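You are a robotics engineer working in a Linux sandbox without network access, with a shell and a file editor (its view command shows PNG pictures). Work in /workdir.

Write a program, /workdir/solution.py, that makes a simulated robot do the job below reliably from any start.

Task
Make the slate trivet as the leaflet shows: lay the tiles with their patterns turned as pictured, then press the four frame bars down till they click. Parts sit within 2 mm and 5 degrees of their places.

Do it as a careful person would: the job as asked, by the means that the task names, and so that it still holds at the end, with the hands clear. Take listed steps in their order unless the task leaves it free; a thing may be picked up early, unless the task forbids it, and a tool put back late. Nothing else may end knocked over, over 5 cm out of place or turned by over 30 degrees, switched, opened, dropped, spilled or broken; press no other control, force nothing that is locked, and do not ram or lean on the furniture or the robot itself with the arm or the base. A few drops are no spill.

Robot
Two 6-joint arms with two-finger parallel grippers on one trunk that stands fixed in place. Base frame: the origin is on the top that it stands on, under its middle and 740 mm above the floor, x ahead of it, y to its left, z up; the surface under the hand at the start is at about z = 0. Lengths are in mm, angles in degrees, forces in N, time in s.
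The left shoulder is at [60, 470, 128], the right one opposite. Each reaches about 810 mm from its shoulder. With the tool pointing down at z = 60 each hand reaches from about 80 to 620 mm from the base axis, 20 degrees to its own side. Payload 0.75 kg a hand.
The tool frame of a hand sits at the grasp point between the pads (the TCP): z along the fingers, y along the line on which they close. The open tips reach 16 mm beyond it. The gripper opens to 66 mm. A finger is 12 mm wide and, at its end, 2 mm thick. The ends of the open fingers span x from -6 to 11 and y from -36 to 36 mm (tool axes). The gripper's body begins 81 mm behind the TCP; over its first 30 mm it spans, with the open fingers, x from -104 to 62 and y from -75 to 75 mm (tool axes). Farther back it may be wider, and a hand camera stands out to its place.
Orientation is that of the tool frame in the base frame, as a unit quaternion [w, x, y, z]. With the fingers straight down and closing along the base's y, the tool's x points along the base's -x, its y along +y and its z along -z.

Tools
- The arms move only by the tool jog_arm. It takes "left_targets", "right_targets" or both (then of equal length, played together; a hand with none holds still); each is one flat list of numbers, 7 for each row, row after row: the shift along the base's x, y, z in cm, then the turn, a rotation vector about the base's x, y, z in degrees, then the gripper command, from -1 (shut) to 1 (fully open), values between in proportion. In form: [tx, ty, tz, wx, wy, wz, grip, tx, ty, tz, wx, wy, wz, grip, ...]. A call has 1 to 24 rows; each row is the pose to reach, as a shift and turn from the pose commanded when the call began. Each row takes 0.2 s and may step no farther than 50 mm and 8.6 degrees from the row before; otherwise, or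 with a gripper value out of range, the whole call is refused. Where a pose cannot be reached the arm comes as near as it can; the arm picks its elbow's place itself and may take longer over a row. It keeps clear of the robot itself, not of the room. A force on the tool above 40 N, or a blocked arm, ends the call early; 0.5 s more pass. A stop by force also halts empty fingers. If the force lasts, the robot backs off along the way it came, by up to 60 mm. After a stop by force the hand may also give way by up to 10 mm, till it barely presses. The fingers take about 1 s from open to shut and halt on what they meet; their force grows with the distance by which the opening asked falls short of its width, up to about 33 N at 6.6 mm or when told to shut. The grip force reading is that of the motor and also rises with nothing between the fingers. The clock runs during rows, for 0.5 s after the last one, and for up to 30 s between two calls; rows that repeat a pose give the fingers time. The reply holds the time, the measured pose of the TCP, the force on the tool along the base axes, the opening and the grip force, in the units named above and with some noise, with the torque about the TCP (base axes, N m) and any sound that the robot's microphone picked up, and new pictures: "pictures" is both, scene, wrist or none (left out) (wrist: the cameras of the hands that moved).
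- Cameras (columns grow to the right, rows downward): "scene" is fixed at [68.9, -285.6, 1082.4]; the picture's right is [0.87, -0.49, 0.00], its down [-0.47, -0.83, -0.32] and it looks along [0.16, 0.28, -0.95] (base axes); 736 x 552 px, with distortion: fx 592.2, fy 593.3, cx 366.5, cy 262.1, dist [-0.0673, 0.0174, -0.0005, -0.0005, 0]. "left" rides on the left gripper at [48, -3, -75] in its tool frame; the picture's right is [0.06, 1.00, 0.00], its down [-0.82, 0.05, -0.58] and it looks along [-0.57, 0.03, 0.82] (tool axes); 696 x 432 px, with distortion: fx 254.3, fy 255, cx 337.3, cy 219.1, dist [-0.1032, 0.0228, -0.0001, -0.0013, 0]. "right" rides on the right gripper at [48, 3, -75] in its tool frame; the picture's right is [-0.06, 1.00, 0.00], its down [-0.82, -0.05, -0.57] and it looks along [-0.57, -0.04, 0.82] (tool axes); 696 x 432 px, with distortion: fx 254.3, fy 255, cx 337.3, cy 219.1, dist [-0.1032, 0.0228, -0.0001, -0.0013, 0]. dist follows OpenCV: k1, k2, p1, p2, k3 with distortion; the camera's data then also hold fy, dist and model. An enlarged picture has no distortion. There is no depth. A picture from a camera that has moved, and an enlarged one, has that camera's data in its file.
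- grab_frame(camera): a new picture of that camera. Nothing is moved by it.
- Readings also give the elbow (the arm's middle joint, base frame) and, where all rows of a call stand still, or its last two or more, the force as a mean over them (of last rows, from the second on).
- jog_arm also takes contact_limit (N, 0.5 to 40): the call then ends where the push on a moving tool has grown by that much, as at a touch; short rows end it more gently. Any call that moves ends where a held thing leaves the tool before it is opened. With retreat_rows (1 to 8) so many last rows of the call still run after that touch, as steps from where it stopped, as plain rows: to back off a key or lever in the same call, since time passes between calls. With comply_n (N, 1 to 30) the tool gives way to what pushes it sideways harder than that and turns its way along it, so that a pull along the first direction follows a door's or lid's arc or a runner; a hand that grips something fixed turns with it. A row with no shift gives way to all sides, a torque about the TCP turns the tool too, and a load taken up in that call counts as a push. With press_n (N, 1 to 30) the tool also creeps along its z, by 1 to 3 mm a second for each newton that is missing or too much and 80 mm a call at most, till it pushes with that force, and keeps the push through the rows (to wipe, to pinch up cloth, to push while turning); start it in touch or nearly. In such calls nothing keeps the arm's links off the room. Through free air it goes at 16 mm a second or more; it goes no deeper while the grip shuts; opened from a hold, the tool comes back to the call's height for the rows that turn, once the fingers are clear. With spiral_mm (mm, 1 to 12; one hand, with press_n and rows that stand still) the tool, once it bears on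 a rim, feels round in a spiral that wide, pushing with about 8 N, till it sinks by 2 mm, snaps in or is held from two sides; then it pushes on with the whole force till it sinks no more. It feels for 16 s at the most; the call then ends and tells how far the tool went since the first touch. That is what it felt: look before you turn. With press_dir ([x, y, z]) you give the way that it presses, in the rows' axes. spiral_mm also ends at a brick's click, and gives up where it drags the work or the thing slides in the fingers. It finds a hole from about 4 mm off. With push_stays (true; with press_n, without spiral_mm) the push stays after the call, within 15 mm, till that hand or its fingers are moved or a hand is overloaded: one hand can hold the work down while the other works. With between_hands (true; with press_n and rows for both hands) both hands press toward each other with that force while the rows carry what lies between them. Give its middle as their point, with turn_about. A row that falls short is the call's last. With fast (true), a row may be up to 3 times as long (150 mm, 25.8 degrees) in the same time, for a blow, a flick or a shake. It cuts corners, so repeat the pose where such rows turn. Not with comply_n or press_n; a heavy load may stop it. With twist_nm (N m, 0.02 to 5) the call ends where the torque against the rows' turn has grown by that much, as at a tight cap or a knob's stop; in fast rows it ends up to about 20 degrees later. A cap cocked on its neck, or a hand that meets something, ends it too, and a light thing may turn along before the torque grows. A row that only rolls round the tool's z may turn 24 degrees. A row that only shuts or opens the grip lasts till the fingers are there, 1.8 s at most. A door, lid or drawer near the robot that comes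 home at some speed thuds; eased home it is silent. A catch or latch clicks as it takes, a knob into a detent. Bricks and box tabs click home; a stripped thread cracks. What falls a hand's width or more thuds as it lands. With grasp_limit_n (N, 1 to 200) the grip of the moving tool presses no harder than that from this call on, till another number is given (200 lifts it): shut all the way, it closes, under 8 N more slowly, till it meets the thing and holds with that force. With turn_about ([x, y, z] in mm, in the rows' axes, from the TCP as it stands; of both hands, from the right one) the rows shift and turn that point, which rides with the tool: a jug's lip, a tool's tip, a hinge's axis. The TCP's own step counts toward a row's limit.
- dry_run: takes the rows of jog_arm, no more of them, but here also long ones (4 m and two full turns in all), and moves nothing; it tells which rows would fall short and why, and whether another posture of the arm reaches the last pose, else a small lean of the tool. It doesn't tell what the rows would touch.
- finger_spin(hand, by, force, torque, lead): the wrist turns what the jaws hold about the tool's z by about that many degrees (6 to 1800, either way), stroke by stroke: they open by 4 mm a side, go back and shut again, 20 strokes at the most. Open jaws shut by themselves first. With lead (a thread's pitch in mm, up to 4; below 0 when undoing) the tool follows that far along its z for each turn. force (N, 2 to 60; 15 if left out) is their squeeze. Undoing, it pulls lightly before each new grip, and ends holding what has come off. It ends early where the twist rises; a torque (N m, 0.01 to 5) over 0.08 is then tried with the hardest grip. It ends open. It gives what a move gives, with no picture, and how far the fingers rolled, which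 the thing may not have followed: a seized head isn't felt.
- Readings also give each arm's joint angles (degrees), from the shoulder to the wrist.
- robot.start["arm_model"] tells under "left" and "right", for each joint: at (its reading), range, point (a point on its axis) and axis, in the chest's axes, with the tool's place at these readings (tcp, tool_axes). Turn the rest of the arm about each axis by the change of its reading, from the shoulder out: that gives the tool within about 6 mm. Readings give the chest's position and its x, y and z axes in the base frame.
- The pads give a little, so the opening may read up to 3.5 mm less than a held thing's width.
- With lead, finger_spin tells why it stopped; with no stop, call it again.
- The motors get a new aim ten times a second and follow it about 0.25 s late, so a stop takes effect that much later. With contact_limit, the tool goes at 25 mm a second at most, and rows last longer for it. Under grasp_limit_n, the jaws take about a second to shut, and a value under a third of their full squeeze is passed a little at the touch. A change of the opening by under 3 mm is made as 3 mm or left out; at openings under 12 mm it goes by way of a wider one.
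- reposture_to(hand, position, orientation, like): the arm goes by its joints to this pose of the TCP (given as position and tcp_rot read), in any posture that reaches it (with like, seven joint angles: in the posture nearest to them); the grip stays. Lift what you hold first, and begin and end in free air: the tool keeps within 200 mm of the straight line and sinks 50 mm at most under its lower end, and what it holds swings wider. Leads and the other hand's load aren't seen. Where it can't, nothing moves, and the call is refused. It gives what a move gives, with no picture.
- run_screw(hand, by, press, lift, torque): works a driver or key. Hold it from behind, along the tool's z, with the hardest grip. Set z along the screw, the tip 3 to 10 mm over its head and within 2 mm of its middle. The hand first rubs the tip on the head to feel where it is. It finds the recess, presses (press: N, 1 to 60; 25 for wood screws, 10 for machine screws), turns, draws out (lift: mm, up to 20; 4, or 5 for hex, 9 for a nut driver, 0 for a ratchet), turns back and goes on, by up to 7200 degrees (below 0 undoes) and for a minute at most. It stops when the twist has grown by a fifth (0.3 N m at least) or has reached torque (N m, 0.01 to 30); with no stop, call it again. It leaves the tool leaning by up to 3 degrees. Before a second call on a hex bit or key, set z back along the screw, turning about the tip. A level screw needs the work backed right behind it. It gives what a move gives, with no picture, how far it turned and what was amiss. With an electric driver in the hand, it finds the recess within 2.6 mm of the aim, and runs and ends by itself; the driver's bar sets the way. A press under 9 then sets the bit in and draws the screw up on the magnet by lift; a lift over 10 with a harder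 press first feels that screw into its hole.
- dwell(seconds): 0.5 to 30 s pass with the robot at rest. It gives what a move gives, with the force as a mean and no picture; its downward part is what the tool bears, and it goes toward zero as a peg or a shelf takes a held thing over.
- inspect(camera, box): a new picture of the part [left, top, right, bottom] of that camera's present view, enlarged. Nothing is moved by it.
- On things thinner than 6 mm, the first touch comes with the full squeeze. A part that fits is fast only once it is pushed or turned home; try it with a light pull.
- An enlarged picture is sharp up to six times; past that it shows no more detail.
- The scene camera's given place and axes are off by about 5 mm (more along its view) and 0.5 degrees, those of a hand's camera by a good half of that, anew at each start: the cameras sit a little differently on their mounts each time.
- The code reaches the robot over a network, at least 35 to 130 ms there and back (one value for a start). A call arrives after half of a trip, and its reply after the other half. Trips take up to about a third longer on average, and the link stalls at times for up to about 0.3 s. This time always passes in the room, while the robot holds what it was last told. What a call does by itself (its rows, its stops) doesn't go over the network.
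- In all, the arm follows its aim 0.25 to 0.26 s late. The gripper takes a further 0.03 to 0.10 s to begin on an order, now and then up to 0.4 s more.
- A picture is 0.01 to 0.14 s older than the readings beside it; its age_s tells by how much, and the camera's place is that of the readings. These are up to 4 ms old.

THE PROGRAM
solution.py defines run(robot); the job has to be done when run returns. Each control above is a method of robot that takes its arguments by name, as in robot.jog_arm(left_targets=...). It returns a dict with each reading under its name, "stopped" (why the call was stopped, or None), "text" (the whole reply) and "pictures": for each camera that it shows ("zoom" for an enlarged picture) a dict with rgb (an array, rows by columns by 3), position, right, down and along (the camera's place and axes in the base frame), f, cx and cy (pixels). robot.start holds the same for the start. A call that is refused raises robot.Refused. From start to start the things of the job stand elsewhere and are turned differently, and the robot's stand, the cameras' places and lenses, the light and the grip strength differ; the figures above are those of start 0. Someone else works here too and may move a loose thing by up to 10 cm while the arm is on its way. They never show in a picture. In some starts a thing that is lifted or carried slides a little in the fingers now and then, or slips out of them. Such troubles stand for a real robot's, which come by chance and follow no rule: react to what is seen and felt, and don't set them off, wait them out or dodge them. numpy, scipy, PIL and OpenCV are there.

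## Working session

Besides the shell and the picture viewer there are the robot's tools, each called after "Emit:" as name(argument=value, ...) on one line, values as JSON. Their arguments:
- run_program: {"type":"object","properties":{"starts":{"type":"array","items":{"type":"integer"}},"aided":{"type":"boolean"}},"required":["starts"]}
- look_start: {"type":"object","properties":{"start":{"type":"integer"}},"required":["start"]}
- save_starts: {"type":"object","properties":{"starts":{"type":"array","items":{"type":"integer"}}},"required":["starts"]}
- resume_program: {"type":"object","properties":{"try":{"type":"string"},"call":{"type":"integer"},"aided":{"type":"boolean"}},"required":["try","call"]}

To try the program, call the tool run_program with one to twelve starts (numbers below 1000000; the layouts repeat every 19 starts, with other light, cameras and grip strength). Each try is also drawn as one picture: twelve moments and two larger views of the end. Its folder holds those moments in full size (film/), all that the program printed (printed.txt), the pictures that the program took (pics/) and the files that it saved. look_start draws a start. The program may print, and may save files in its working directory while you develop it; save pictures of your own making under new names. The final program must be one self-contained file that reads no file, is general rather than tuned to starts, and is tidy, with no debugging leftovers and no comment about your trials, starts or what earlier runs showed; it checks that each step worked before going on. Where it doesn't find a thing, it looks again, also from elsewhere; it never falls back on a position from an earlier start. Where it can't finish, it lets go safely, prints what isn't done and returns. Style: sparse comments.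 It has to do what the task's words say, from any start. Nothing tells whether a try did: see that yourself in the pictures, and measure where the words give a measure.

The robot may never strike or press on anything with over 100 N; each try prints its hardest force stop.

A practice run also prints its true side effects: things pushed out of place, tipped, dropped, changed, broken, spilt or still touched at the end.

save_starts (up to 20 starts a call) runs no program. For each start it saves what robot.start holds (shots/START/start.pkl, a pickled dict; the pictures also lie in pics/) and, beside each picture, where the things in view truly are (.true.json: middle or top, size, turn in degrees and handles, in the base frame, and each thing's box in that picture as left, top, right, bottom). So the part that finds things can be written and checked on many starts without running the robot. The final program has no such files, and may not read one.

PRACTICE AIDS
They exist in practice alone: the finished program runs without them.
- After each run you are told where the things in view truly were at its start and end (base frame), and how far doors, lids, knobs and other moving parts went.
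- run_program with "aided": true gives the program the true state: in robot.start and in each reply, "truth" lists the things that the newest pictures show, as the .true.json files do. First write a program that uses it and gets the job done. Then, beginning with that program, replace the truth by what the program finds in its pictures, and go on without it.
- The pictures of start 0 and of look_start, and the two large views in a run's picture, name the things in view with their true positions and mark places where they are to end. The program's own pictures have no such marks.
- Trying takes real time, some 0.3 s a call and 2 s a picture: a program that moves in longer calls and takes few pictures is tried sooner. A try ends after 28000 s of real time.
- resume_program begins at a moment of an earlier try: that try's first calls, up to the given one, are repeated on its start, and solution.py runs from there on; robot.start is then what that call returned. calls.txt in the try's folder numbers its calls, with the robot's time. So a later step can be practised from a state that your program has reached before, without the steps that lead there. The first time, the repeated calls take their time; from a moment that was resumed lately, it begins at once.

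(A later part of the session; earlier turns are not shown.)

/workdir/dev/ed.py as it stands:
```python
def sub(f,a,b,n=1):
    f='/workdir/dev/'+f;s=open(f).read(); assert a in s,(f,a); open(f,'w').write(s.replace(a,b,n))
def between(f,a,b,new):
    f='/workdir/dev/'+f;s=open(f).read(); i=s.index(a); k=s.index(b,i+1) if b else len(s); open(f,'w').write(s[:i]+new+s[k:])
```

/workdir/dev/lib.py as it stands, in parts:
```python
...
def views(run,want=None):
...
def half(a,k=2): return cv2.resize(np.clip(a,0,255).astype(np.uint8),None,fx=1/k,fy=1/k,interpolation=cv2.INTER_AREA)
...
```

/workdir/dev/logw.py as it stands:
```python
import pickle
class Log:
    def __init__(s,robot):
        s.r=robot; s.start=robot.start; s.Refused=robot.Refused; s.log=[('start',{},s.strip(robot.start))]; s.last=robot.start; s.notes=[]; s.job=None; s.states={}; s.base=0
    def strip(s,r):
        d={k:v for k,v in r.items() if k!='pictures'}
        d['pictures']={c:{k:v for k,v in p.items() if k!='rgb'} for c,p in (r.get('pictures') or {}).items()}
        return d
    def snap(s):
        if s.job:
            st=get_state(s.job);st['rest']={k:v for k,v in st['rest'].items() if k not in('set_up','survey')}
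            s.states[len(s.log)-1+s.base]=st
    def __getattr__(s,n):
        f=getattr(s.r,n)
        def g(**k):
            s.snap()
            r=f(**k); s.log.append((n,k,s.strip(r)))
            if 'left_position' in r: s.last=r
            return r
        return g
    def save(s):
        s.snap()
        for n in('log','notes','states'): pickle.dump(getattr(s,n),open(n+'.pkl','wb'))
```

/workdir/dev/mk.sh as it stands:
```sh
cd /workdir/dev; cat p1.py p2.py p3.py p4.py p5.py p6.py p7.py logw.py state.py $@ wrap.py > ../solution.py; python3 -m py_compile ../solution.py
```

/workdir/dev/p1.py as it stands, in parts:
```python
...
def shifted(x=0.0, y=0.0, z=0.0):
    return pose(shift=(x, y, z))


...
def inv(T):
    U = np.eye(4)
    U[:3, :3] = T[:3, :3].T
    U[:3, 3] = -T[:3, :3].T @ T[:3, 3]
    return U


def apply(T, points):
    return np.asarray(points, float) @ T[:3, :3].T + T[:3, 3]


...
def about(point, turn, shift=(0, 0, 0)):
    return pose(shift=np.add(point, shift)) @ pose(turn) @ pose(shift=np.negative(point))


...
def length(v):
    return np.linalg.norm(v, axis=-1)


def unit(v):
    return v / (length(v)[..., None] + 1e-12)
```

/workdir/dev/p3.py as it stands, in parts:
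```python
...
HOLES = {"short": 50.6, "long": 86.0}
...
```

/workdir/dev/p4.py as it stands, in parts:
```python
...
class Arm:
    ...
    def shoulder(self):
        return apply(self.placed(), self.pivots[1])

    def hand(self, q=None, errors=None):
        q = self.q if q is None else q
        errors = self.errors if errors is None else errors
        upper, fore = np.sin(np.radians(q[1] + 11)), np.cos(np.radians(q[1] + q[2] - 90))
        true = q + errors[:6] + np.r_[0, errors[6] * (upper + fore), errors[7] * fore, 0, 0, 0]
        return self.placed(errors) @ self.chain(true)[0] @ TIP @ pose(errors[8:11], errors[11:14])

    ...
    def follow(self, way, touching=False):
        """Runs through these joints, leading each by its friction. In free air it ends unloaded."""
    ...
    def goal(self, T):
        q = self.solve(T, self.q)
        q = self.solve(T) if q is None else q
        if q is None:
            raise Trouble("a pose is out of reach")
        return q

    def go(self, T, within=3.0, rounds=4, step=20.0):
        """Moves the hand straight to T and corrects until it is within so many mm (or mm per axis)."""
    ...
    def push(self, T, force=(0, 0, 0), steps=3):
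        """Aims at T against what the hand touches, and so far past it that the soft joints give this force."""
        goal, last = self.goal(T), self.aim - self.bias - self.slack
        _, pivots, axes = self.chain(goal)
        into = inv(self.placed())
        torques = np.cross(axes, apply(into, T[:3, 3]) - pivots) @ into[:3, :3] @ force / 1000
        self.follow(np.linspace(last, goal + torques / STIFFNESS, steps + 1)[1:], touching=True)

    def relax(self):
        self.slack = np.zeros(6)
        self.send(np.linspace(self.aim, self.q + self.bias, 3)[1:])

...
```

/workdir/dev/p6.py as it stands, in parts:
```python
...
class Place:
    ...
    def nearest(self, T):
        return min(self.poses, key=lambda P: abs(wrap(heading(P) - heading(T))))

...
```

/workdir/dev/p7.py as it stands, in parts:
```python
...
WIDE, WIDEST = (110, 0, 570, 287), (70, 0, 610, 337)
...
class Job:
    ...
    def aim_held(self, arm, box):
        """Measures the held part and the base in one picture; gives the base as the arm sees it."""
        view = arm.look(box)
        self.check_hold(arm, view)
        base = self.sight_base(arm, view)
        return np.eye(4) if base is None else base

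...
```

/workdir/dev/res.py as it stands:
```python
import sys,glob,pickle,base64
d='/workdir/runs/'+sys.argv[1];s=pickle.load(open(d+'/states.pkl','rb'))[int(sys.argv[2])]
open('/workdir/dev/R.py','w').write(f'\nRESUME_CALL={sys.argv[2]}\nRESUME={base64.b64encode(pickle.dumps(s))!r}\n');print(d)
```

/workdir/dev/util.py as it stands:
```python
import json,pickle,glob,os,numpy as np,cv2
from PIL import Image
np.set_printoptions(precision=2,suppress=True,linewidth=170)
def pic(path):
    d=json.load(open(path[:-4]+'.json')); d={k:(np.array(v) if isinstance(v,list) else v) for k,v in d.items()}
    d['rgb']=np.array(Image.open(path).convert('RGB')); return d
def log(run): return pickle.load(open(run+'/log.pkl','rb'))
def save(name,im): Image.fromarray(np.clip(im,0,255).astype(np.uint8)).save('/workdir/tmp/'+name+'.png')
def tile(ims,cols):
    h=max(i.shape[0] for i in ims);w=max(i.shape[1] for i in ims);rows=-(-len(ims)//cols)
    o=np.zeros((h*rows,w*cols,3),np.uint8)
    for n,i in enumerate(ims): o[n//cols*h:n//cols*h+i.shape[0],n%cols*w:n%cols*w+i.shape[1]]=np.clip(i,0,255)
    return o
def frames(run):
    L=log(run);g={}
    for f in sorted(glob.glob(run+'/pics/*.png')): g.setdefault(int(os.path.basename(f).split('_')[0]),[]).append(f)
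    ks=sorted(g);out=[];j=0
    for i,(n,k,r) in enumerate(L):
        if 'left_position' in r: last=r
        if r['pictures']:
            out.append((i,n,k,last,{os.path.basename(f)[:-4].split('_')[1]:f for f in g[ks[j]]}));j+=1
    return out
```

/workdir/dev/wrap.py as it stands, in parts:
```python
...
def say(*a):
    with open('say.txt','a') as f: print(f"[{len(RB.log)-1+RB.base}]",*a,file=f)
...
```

```bash
cd /workdir/runs/015_start20; sed -n '402,421p;581,606p' say.txt | cut -c1-150; cd /workdir/dev; cat > q7.py <<'E'
from lib import *
V={v.n['index']:v for v in views('/workdir/runs/015_start20')}
I=[i for i,v in V.items() if (630<i<=658 or 942<i<=983) and v.n['tag'] in('lay','check')];print(I)
save('a',tile([half(V[i].rgb,1.5) for i in I],3))
E
python3 q7.py
```

```text
[630] TAKE short right 0.4 [  31.89 -201.79   -5.46] 4 grasp [0. 0. 0.] [-12.6   0.    0. ] 28.0 to [   0.  -114.4    6. ] True
[636]   part short 0.97 32 [ 0.22 -0.06 -0.04 -0.87  0.2  -0.55] [0.99 0.36 0.08 0.11 0.11 0.41]
[638]   grasp [-0.24 -0.3   0.09  0.12 -1.09 -0.03] [-1.3 -1.6 -0.9]
[639]   width 15.6 [ 0.11 -0.18  0.09 -0.31  0.02  0.07] [-0.5  0.6  1.3]
[641]   hold 0.86 28 [-0.02  2.32 -0.41 -0.14 -0.18  0.89] [0.4  0.81 0.1  0.18 0.08 0.52] 15.6
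[641]   base 0.93 114 [-0.1   0.16 -0.16 -0.21 -0.68  0.05] [0.26 0.27 0.1  0.21 0.12 0.54]
[643]   hold 0.88 26 [ 0.03 -0.14  0.03  0.01 -0.01  0.21] [0.4  0.83 0.11 0.18 0.09 0.53] 15.6
[643]   base 0.89 90 [ 0.18 -0.3  -0.1   0.01 -0.25 -0.91] [0.26 0.32 0.12 0.22 0.1  0.48]
[643]   above [ 0.35 -0.65 17.9   0.35 -0.16 17.26]
[644]   over [ 0.55  1.35 17.91  0.55  1.45 17.04] [0.  0.1 0.7]
[647]   hold 0.88 24 [ 0.04 -3.    0.57  0.33  0.05  0.27] [0.4  0.94 0.14 0.17 0.1  0.6 ] 15.6
[647]   base 0.9 102 [ 0.12  0.23 -0.1   0.15 -0.31 -0.41] [0.24 0.27 0.1  0.2  0.1  0.46]
[647]   above [ 2.25  1.48 23.56  2.38  0.53 18.6 ]
[648]   over [-1.03 -0.91 13.07 -1.03 -1.24 13.33] [-1.7 -1.9  0.1]
[650]   hold 0.88 24 [ 0.04  0.47 -0.13 -0.18 -0.13 -0.61] [0.4  0.9  0.12 0.17 0.09 0.57] 15.6
[650]   base 0.88 91 [ 0.26 -0.38 -0.08  0.03 -0.21 -0.91] [0.26 0.32 0.11 0.2  0.1  0.46]
[650]   above [ 0.67 -1.21 16.86  0.67 -0.56 16.53]
[651]   over [-1.03  1.15 14.41 -1.03  1.03 14.47] [-0.6 -0.5  0.6]
[658]   base 0.91 133 [ 0.12 -0.02 -0.05 -0.79 -0.59  0.54] [0.17 0.15 0.09 0.29 0.26 0.38]
[658]   part short 0.55 77 [ 4.74 -0.64 -0.06 -0.69 -2.85  1.57] [0.83 1.   0.21 0.54 0.14 0.5 ]
[942] TAKE long right 1.1 [-158.34 -140.15   -5.33] 1 grasp [  0.   0. 180.] [48. -0.  0.] 28.0 to [88.45  0.    6.  ] True
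[948]   part long 1.0 26 [-0.03  0.16  0.02 -0.33  0.96 -0.19] [0.98 0.34 0.1  0.1  0.15 0.46]
[950]   grasp [-0.15  0.03 -0.09  0.26 -0.03  0.4 ] [-0.8 -0.6 -0.3]
[951]   width 15.6 [-0.15  0.03 -0.09  0.36  0.07  0.5 ] [-0.2 -1.2 -0.3]
[953]   hold 0.84 19 [ 0.04  0.16  0.07 -1.13 -0.29 -0.72] [0.4  1.02 0.13 0.16 0.1  0.65] 15.6
[953]   base 0.98 114 [ 0.12 -0.33 -0.11  0.65  0.14  0.86] [0.26 0.22 0.09 0.12 0.19 0.38]
[955]   hold 0.84 19 [ 0.01  0.14 -0.03  0.04 -0.03 -0.03] [0.4  1.02 0.14 0.15 0.1  0.66] 15.6
[955]   base 0.97 100 [-0.14  0.05  0.1   0.63  0.69  0.15] [0.28 0.23 0.1  0.11 0.17 0.37]
[955]   above [-0.06  0.95 17.68 -0.93  0.94 16.31]
[956]   over [-1.15 -1.25 12.1  -0.8  -1.25 11.8 ] [2.  2.1 0. ]
[958]   hold 0.84 19 [ 0.01  0.08 -0.06 -0.01 -0.05 -0.12] [0.4  1.01 0.13 0.15 0.1  0.65] 15.6
[958]   base 1.0 99 [ 0.03 -0.12 -0.01  0.28  0.37  0.32] [0.3  0.22 0.1  0.14 0.18 0.36]
[958]   above [-2.77  1.09 20.87 -3.11  1.09 20.96]
[959]   over [-0.13  1.56 14.7   0.15  1.56 15.64] [ 0.6 -0.1  0.9]
[962]   hold 0.95 19 [ 0.01  0.25 -0.02  0.1   0.04  0.23] [0.4  1.01 0.13 0.15 0.1  0.65] 15.6
[962]   base 0.98 104 [ 0.02 -0.18 -0.07  0.29  0.06  0.27] [0.27 0.22 0.09 0.11 0.16 0.35]
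[962]   above [-0.92  0.27 19.93 -0.33  0.27 18.29]
[963]   over [-1.27 -0.99 12.91 -0.76 -1.   12.33] [0.8 1.8 0.3]
[970]   base 0.91 247 [0.09 0.02 0.05 0.09 0.55 0.11] [0.1  0.28 0.03 0.45 0.22 0.23]
[970]   part long 0.96 92 [ 0.58  3.16 -0.2  -2.59 -0.21 10.51] [0.67 0.29 0.09 0.29 0.09 0.2 ]
[970] PEGS long [-2.91 -0.21 11.66 -2.27 -0.22 13.37]
[975]   touch [ 0.44 -0.04 -0.06  0.14  0.61  2.7 ] [-1.3 -3.2 10.6] [  2.27   0.22 -13.37] [ 1.   0.1 -0. ]
[976]   drag [-0.06  0.09 -0.88 12.78 -3.52 -5.66] [-0.3 -2.5  1.9]
[983]   base 0.99 188 [ 0.3  -0.19  0.07 -0.26 -0.38  1.02] [0.15 0.15 0.09 0.27 0.31 0.32]
[983]   part long 0.9 92 [-0.58  3.19  0.25  0.3  -1.74 -9.53] [0.75 0.32 0.08 0.39 0.09 0.21]
[983] PEGS long [ 0.69 -1.74 -4.67 -0.1  -1.75 -6.39]
[641, 643, 647, 650, 658, 953, 955, 958, 962, 970, 983]
```

View /workdir/tmp/a.png

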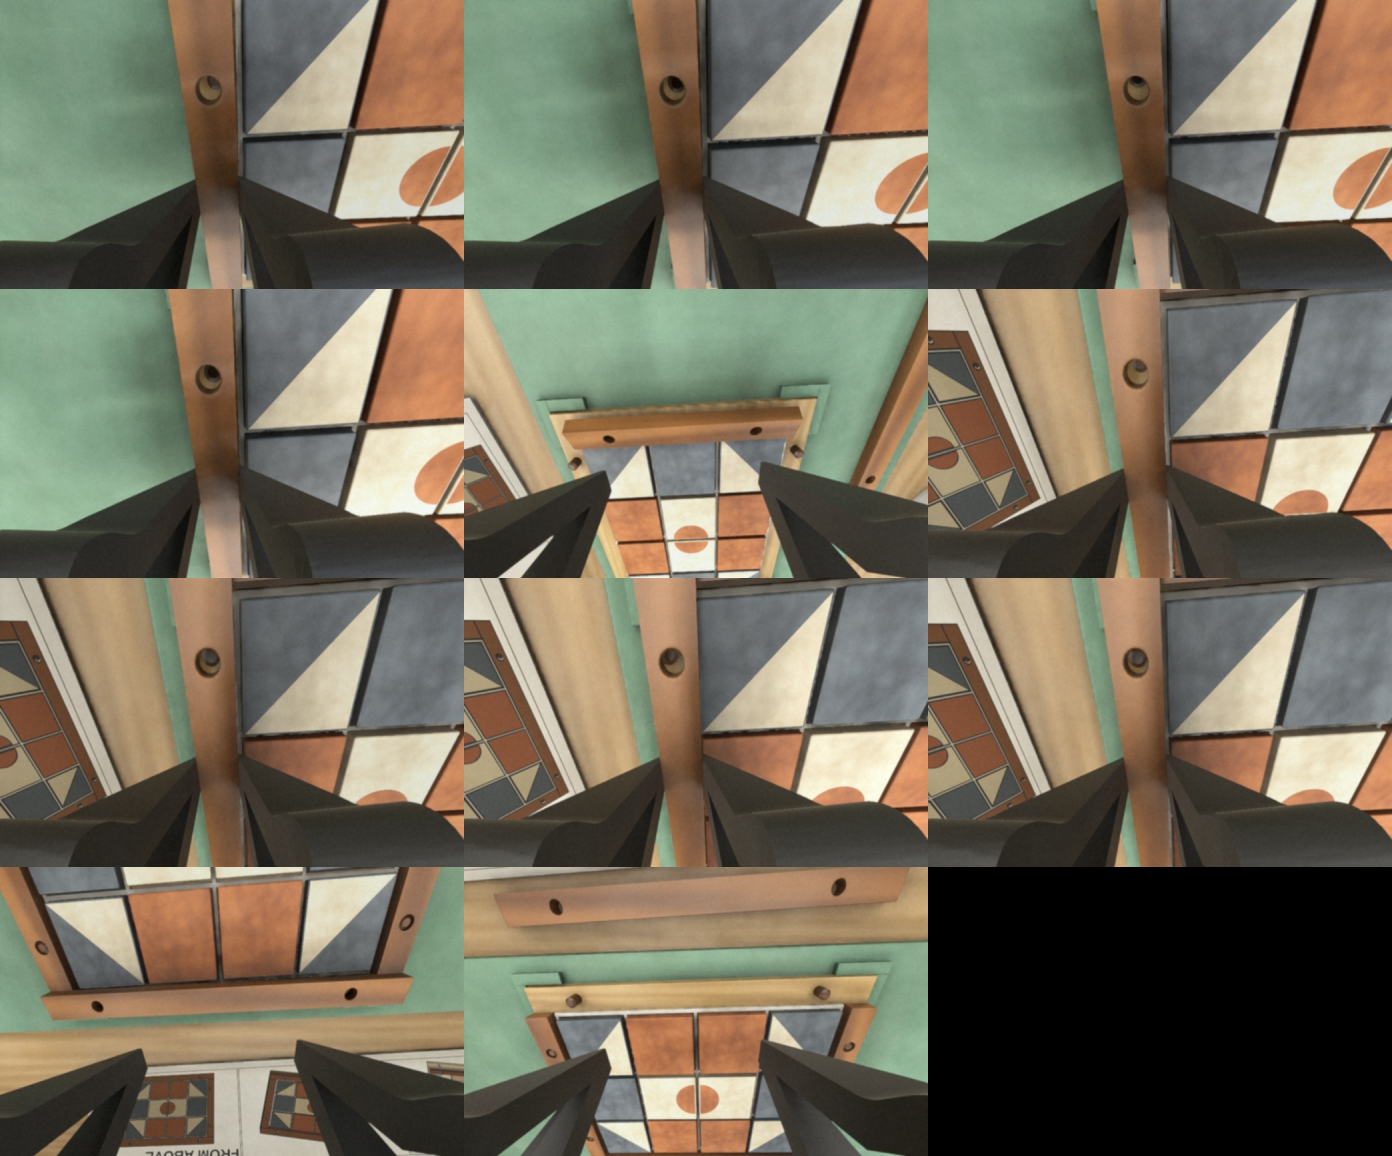

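```bash
cd /workdir/dev; cat > bars.py <<'E'
import glob,re,sys,numpy as np
num=lambda s:[float(x) for x in re.findall(r'-?\d+\.\d*',s)]
for f in sorted(glob.glob(f'/workdir/runs/{sys.argv[1]}*/say.txt')):
    cur=None;out=''
    for l in open(f):
        w=l.split()
        if len(w)<2: continue
        if w[1]=='TAKE':
            cur=w[2] if w[2] in('short','long') and 'True' in l else None
            if cur: out+='\n '+w[0]+w[2][0]+w[3][0]
        elif cur:
            n=num(l)
            if w[1]=='hold': out+=f' h{n[2]:.1f}/{n[3]:.1f}'
            if w[1]=='over': out+=f' o{max(np.hypot(*n[:2]),np.hypot(*n[3:5])):.1f}'
            if w[1]=='down': out+=f' d{max(np.hypot(*n[:2]),np.hypot(*n[3:5])):.1f}z{max(n[2],n[5]):.0f}'
            if w[1]=='PEGS': out+=f' P{n[2]:.0f},{n[5]:.0f}'
            if w[1]=='TROUBLE': out+=' T';cur=None
    print(f.split('/')[3],out)
E
python3 bars.py 015 | cut -c1-150
```

```text
015_start19 
 [492]sr h-0.7/-0.3 h0.3/-0.0 o1.1 d1.0z4 P2,3 P1,2
 [525]sl h-0.6/0.1 h0.1/-0.0 o2.0 h0.2/-0.0 o1.8 h0.2/-0.0 o1.1 d0.3z5 P2,2 P1,1
 [562]lr h2.7/-0.5 h-2.7/-0.1 o1.5 h0.2/0.0 o1.6 h0.2/0.1 o0.5 d1.1z12 d0.7z11 P3,2 P1,1
 [606]ll T
 [614]ll T
 [619]ll h-0.7/-0.1 h-0.5/-0.1 o3.2 h0.0/0.0 o1.1 d0.7z4 P1,-1 P-0,-2
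015_start20 
 [630]sr h2.3/-0.4 h-0.1/0.0 o1.6 h-3.0/0.6 o1.6 h0.5/-0.1 o1.5 T
 [785]sr
 [788]sl
 [806]sl h-0.5/0.3 h0.6/0.1 o1.1 d0.7z4 P2,3 P1,2 T
 [876]ll h-0.2/-0.2 h0.7/-0.1 o1.9 h-0.1/0.1 o1.3 h1.8/0.0 o1.2 d0.9z8 d1.1z6 P2,1 P1,0
 [942]lr h0.2/0.1 h0.1/-0.0 o1.7 h0.1/-0.1 o1.6 h0.2/-0.0 o1.6 P12,13 P-5,-6 P-10,-10 P-10,-10 P-8,-9
015_start21 
 [526]sl h1.1/-0.0 h-1.1/-0.2 o1.3 h0.1/-0.1 o1.5 h-0.8/0.0 o1.7 P1,3 P0,2
 [560]sr h-0.8/0.1 h-0.9/0.1 o1.7 h0.2/-0.1 o0.5 d1.2z10 d0.7z2 P1,3 P0,2
 [602]lr h-0.7/-0.8 h-0.3/-0.1 o1.0 d1.9z7 d2.0z4 P2,2 P1,1
 [641]ll h-0.2/0.5 h-0.4/-0.1 o1.0 d0.4z12 d0.6z12 h-0.0/-0.4 o1.4 h0.3/0.0 o0.3 d0.5z12 d0.8z13 P1,2 P0,1
015_start25 
 [564]sl h-0.7/0.1 h-1.0/-0.1 o1.1 d0.5z10 d0.9z9 h0.2/0.1 o0.8 d0.5z10 d0.4z9 h-0.1/-0.1 o1.5 P2,2 P1,1
 [626]sr h0.2/0.0 h0.8/-0.0 o1.3 d0.5z6 P2,2 P1,1
 [655]lr
 [657]ll h3.5/0.3 h0.1/0.0 o0.8 d1.0z12 d1.2z13 h0.6/-0.1 o0.8 d2.1z14 d2.6z15 h1.6/-0.1 o2.0 P13,12 P4,-1 P2,-2
 [732]ll h0.3/-0.1 h0.2/0.0 o1.0 d1.3z11 d1.3z11 h0.3/0.1 o1.6 h-0.5/-0.0 o0.2 d0.8z12 d1.3z13 P-0,3 P-0,1
015_start26 
 [565]sl h1.1/0.1 h-1.3/-0.2 o0.3 d0.3z6 P2,2 P1,1
 [593]sr h-0.1/-0.4 h0.2/0.0 o0.7 d0.8z3 P2,3 P2,3 P1,2
 [644]ll h-2.0/-0.6 h2.1/0.3 o0.7 d0.8z10 d0.8z5 P2,2 P1,1
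 [678]ll h-0.5/-0.1 h1.1/0.2 o1.8 h-0.1/-0.1 o1.6 h-0.2/-0.0 o0.4 d1.0z13 d1.7z12 P11,4 P2,2 P1,1
015_start30 
 [515]sl h1.4/0.5 h-0.2/-0.1 o1.8 h-1.8/-0.3 o2.0 h0.9/0.1 o1.4 P2,2 P1,1
 [551]sr h0.6/-0.0 h-0.4/0.0 o0.6 d1.9z7 P2,2 P1,2
 [586]lr h0.4/-0.0 h1.5/-0.2 o2.6 h-1.5/0.1 o0.7 d1.0z13 d1.5z13 h1.4/-0.1 o1.7 P4,9 P2,2 P0,1
 [645]lr h0.5/0.3 h0.1/-0.4 o0.8 d2.2z11 d2.1z10 h1.0/-0.1 o0.6 d1.3z14 d1.6z14 h1.1/0.1 o2.5 P-1,1 P-2,0
015_start31 
 [587]sr h-0.2/0.1 h-0.1/-0.1 o0.7 d0.7z5 P2,3 P1,2
 [640]sl h-0.6/0.1 h-0.3/-0.0 o0.8 d0.5z4 P2,3 P1,2
 [670]ll h1.1/0.3 h-0.3/0.1 o2.2 h-3.1/0.2 o1.0 d1.6z15 d1.4z14 h1.6/-0.5 o1.3 P8,10 P3,-1 P2,-2
 [742]ll h1.0/0.1 h-0.1/0.0 o1.2 d0.7z13 d1.0z13 h0.7/-0.1 o0.8 d1.5z13 d2.2z2 P2,2 P1,1
015_start32 
 [508]sl
 [519]sr h1.2/0.1 h-1.3/0.2 o0.6 d0.4z5 P2,2 P0,1
 [550]sl T
 [564]sl h-0.5/-0.1 h-0.0/-0.1 o1.6 h-0.0/0.1 o0.5 d1.0z5 P3,2 P1,1
 [707]ll T
```

```bash
cd /workdir/dev; python3 - <<'E'
from ed import *
sub('p4.py','''    def relax(self):''','''    def ease(self, T):
        """Moves on to T, making up for the error so far, and leaves the joints loaded as they are."""
        self.bias = self.aim - self.q - self.slack
        self.push(T)

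    def relax(self):''')
E
cat > x1.py <<'E'

def experiment(j):
    arm=j.active;part=j.held
    place=min([p for p in j.places if p.kind==part.kind],key=lambda p:length(p.T[:3,3]-part.T[:3,3]));target=place.nearest(part.T)
    holes = np.array([X, -X]) * HOLES[part.kind] - Z * part.size[2] / 2
    holes=holes[np.argsort(abs(apply(j.in_hand,holes)[:,0]+38))]
    pegs=apply(target,holes);axis=np.cross(Z,unit(pegs[0]-pegs[1]))*np.degrees(9/length(pegs[0]-pegs[1]))
    base=np.eye(4)
    def hand_at(h,tilt=1,yaw=0,aside=np.zeros(3)): return base@about(pegs[0],tilt*axis+yaw*Z,aside+Z*h)@target@inv(j.in_hand)
    def off(): return apply(inv(base) @ arm.hand() @ j.in_hand, holes) - pegs
    radial=unit((pegs[0]-arm.shoulder())*(X+Y));tang=np.cross(Z,radial)
    def f(): o=off()[0];return f'({o@radial:.1f} {o@tang:.1f} {o[2]:.1f})'
    rng=np.random.default_rng(0)
    for n in range(8):
        arm.go(hand_at(27),3,step=8)
        base=j.aim_held(arm,WIDE);s=f()
        arm.push(hand_at(21));s+=f()
        for h in (17,13.5):
            arm.ease(hand_at(h));s+=f()
        for k in range(2):
            if length(off()[0,:2])>0.6: arm.ease(hand_at(13));s+='+'+f()
        arm.push(hand_at(5),steps=4);s+=' > '+f()+f' {arm.force[2]:.0f}N'
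        for k in range(3):
            if off()[0,2]<8: break
            last=arm.aim-arm.bias-arm.slack
            way=[arm.goal(hand_at(4,aside=radial*a*1.5+tang*(0,1.5,-1.5)[k])) for a in (1,1,-1,-1,1,1,-1,-1,0)]
            arm.follow(way,touching=True);s+=' ~ '+f()+f' {arm.force[2]:.0f}N'
        print(s);arm.relax()
        arm.go(shifted(z=14)@arm.hand(),6,step=5)
E
python3 res.py 015_start20 955; sh mk.sh R.py x1.py
```

```text
/workdir/runs/015_start20
```

Emit:
resume_program(try="015_start20", call=955)

```text
start 20: the program ran to its end; ended at 1854 s after 83 calls; force stops 1, the hardest at 40 N; side effects: trivet long1 is still touched; picture: runs/016_start20/film.png
truly, at the start (base frame, mm): corner tile middle [273.0, 180.0, 17.0], turned 2.0 degrees; rust tile middle [184.0, 319.0, 17.0], turned -153.0 degrees; rust tile middle [193.0, -262.0, 17.0], turned -88.0 degrees; corner tile middle [229.0, -400.0, 5.0], turned -95.0 degrees; gray tile middle [353.0, 262.0, 17.0], turned -87.0 degrees; half sun tile middle [393.0, -302.0, 17.0], turned 109.0 degrees; half sun tile middle [181.0, 191.0, 17.0], turned 88.0 degrees; gray tile middle [193.0, -180.0, 17.0], turned -93.0 degrees; corner tile middle [283.0, -252.0, 17.0], turned 105.0 degrees; rust tile middle [380.0, 190.0, 17.0], turned 23.0 degrees; rust tile middle [312.0, -398.0, 5.0], turned 28.0 degrees; corner tile middle [273.0, 262.0, 17.0], turned -86.0 degrees; long frame bar middle [118.0, 197.0, 18.0], turned 95.0 degrees; long frame bar middle [123.0, -140.0, 18.0], turned -90.0 degrees; short frame bar middle [353.0, 387.0, 13.0], turned 106.0 degrees; short frame bar middle [310.0, -201.0, 18.0], turned -90.0 degrees
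truly, at the end (base frame, mm): corner tile middle [231.0, 76.0, 27.0], turned -89.0 degrees; rust tile middle [231.0, 25.0, 27.0], turned -180.0 degrees; rust tile middle [231.0, -27.0, 27.0], turned -90.0 degrees; corner tile middle [231.0, -78.0, 27.0], turned 0.0 degrees; gray tile middle [281.0, 76.0, 27.0], turned -90.0 degrees; half sun tile middle [281.0, 25.0, 27.0], turned -90.0 degrees; half sun tile middle [281.0, -26.0, 27.0], turned 90.0 degrees; gray tile middle [282.0, -78.0, 27.0], turned -90.0 degrees; corner tile middle [334.0, -78.0, 27.0], turned 90.0 degrees; rust tile middle [333.0, 25.0, 27.0], turned 0.0 degrees; rust tile middle [333.0, -27.0, 27.0], turned 90.0 degrees; corner tile middle [333.0, 76.0, 27.0], turned -180.0 degrees; long frame bar middle [194.0, -1.0, 28.0], turned 90.0 degrees; long frame bar middle [369.0, -1.0, 46.0], turned -90.0 degrees; short frame bar middle [282.0, 112.0, 28.0], turned 90.0 degrees; short frame bar middle [282.0, -114.0, 28.0], turned -90.0 degrees
(-0.3 0.8 26.7)(0.2 -0.1 21.4)(1.0 0.6 19.2)(-1.0 0.6 13.9)+(-0.5 0.3 13.7) > (0.5 0.2 9.1) 10N ~ (1.0 0.1 8.7) 5N ~ (0.2 -0.9 5.1) 0N
(-0.2 0.6 28.0)(-0.2 0.4 20.6)(-0.7 -0.3 18.2)(-0.0 0.4 15.4) > (2.3 0.5 10.8) 4N ~ (2.5 0.8 8.2) -1N ~ (2.9 1.5 8.4) -0N ~ (2.4 -0.9 8.7) -0N
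(-0.3 1.0 32.2)(-0.3 1.4 19.5)(-0.4 0.2 16.3)(1.1 -0.2 17.8)+(-0.1 -0.3 13.3) > (0.3 0.2 7.1) 4N
(-0.4 1.4 32.7)(-0.6 -0.1 20.3)(0.2 -0.4 18.0)(0.5 0.1 15.8) > (0.5 0.8 9.8) 3N ~ (0.1 0.4 5.6) 0N
(-2.0 0.6 29.9)(0.9 1.0 21.9)(0.4 1.3 18.8)(-0.6 -1.0 15.2)+(-0.3 -0.2 12.4) > (0.0 -0.2 4.2) -0N
(1.0 0.5 29.3)(-0.6 -0.3 22.8)(-1.0 -0.0 17.5)(-0.2 1.3 13.2)+(0.9 0.6 12.7)+(-0.0 -0.0 12.5) > (0.2 0.0 9.0) 6N ~ (0.2 -0.4 4.3) -0N
(-1.7 2.0 28.2)(0.7 0.1 22.1)(-0.0 0.9 17.8)(-0.1 -0.7 16.4)+(-0.7 0.2 13.2)+(0.6 0.0 12.8) > (0.8 -0.7 5.0) 1N
(0.1 0.3 27.8)(-0.5 1.2 23.6)(1.0 1.3 18.0)(0.2 -0.3 12.7) > (0.8 -0.4 8.3) 6N ~ (0.7 -0.7 4.8) 0N
```

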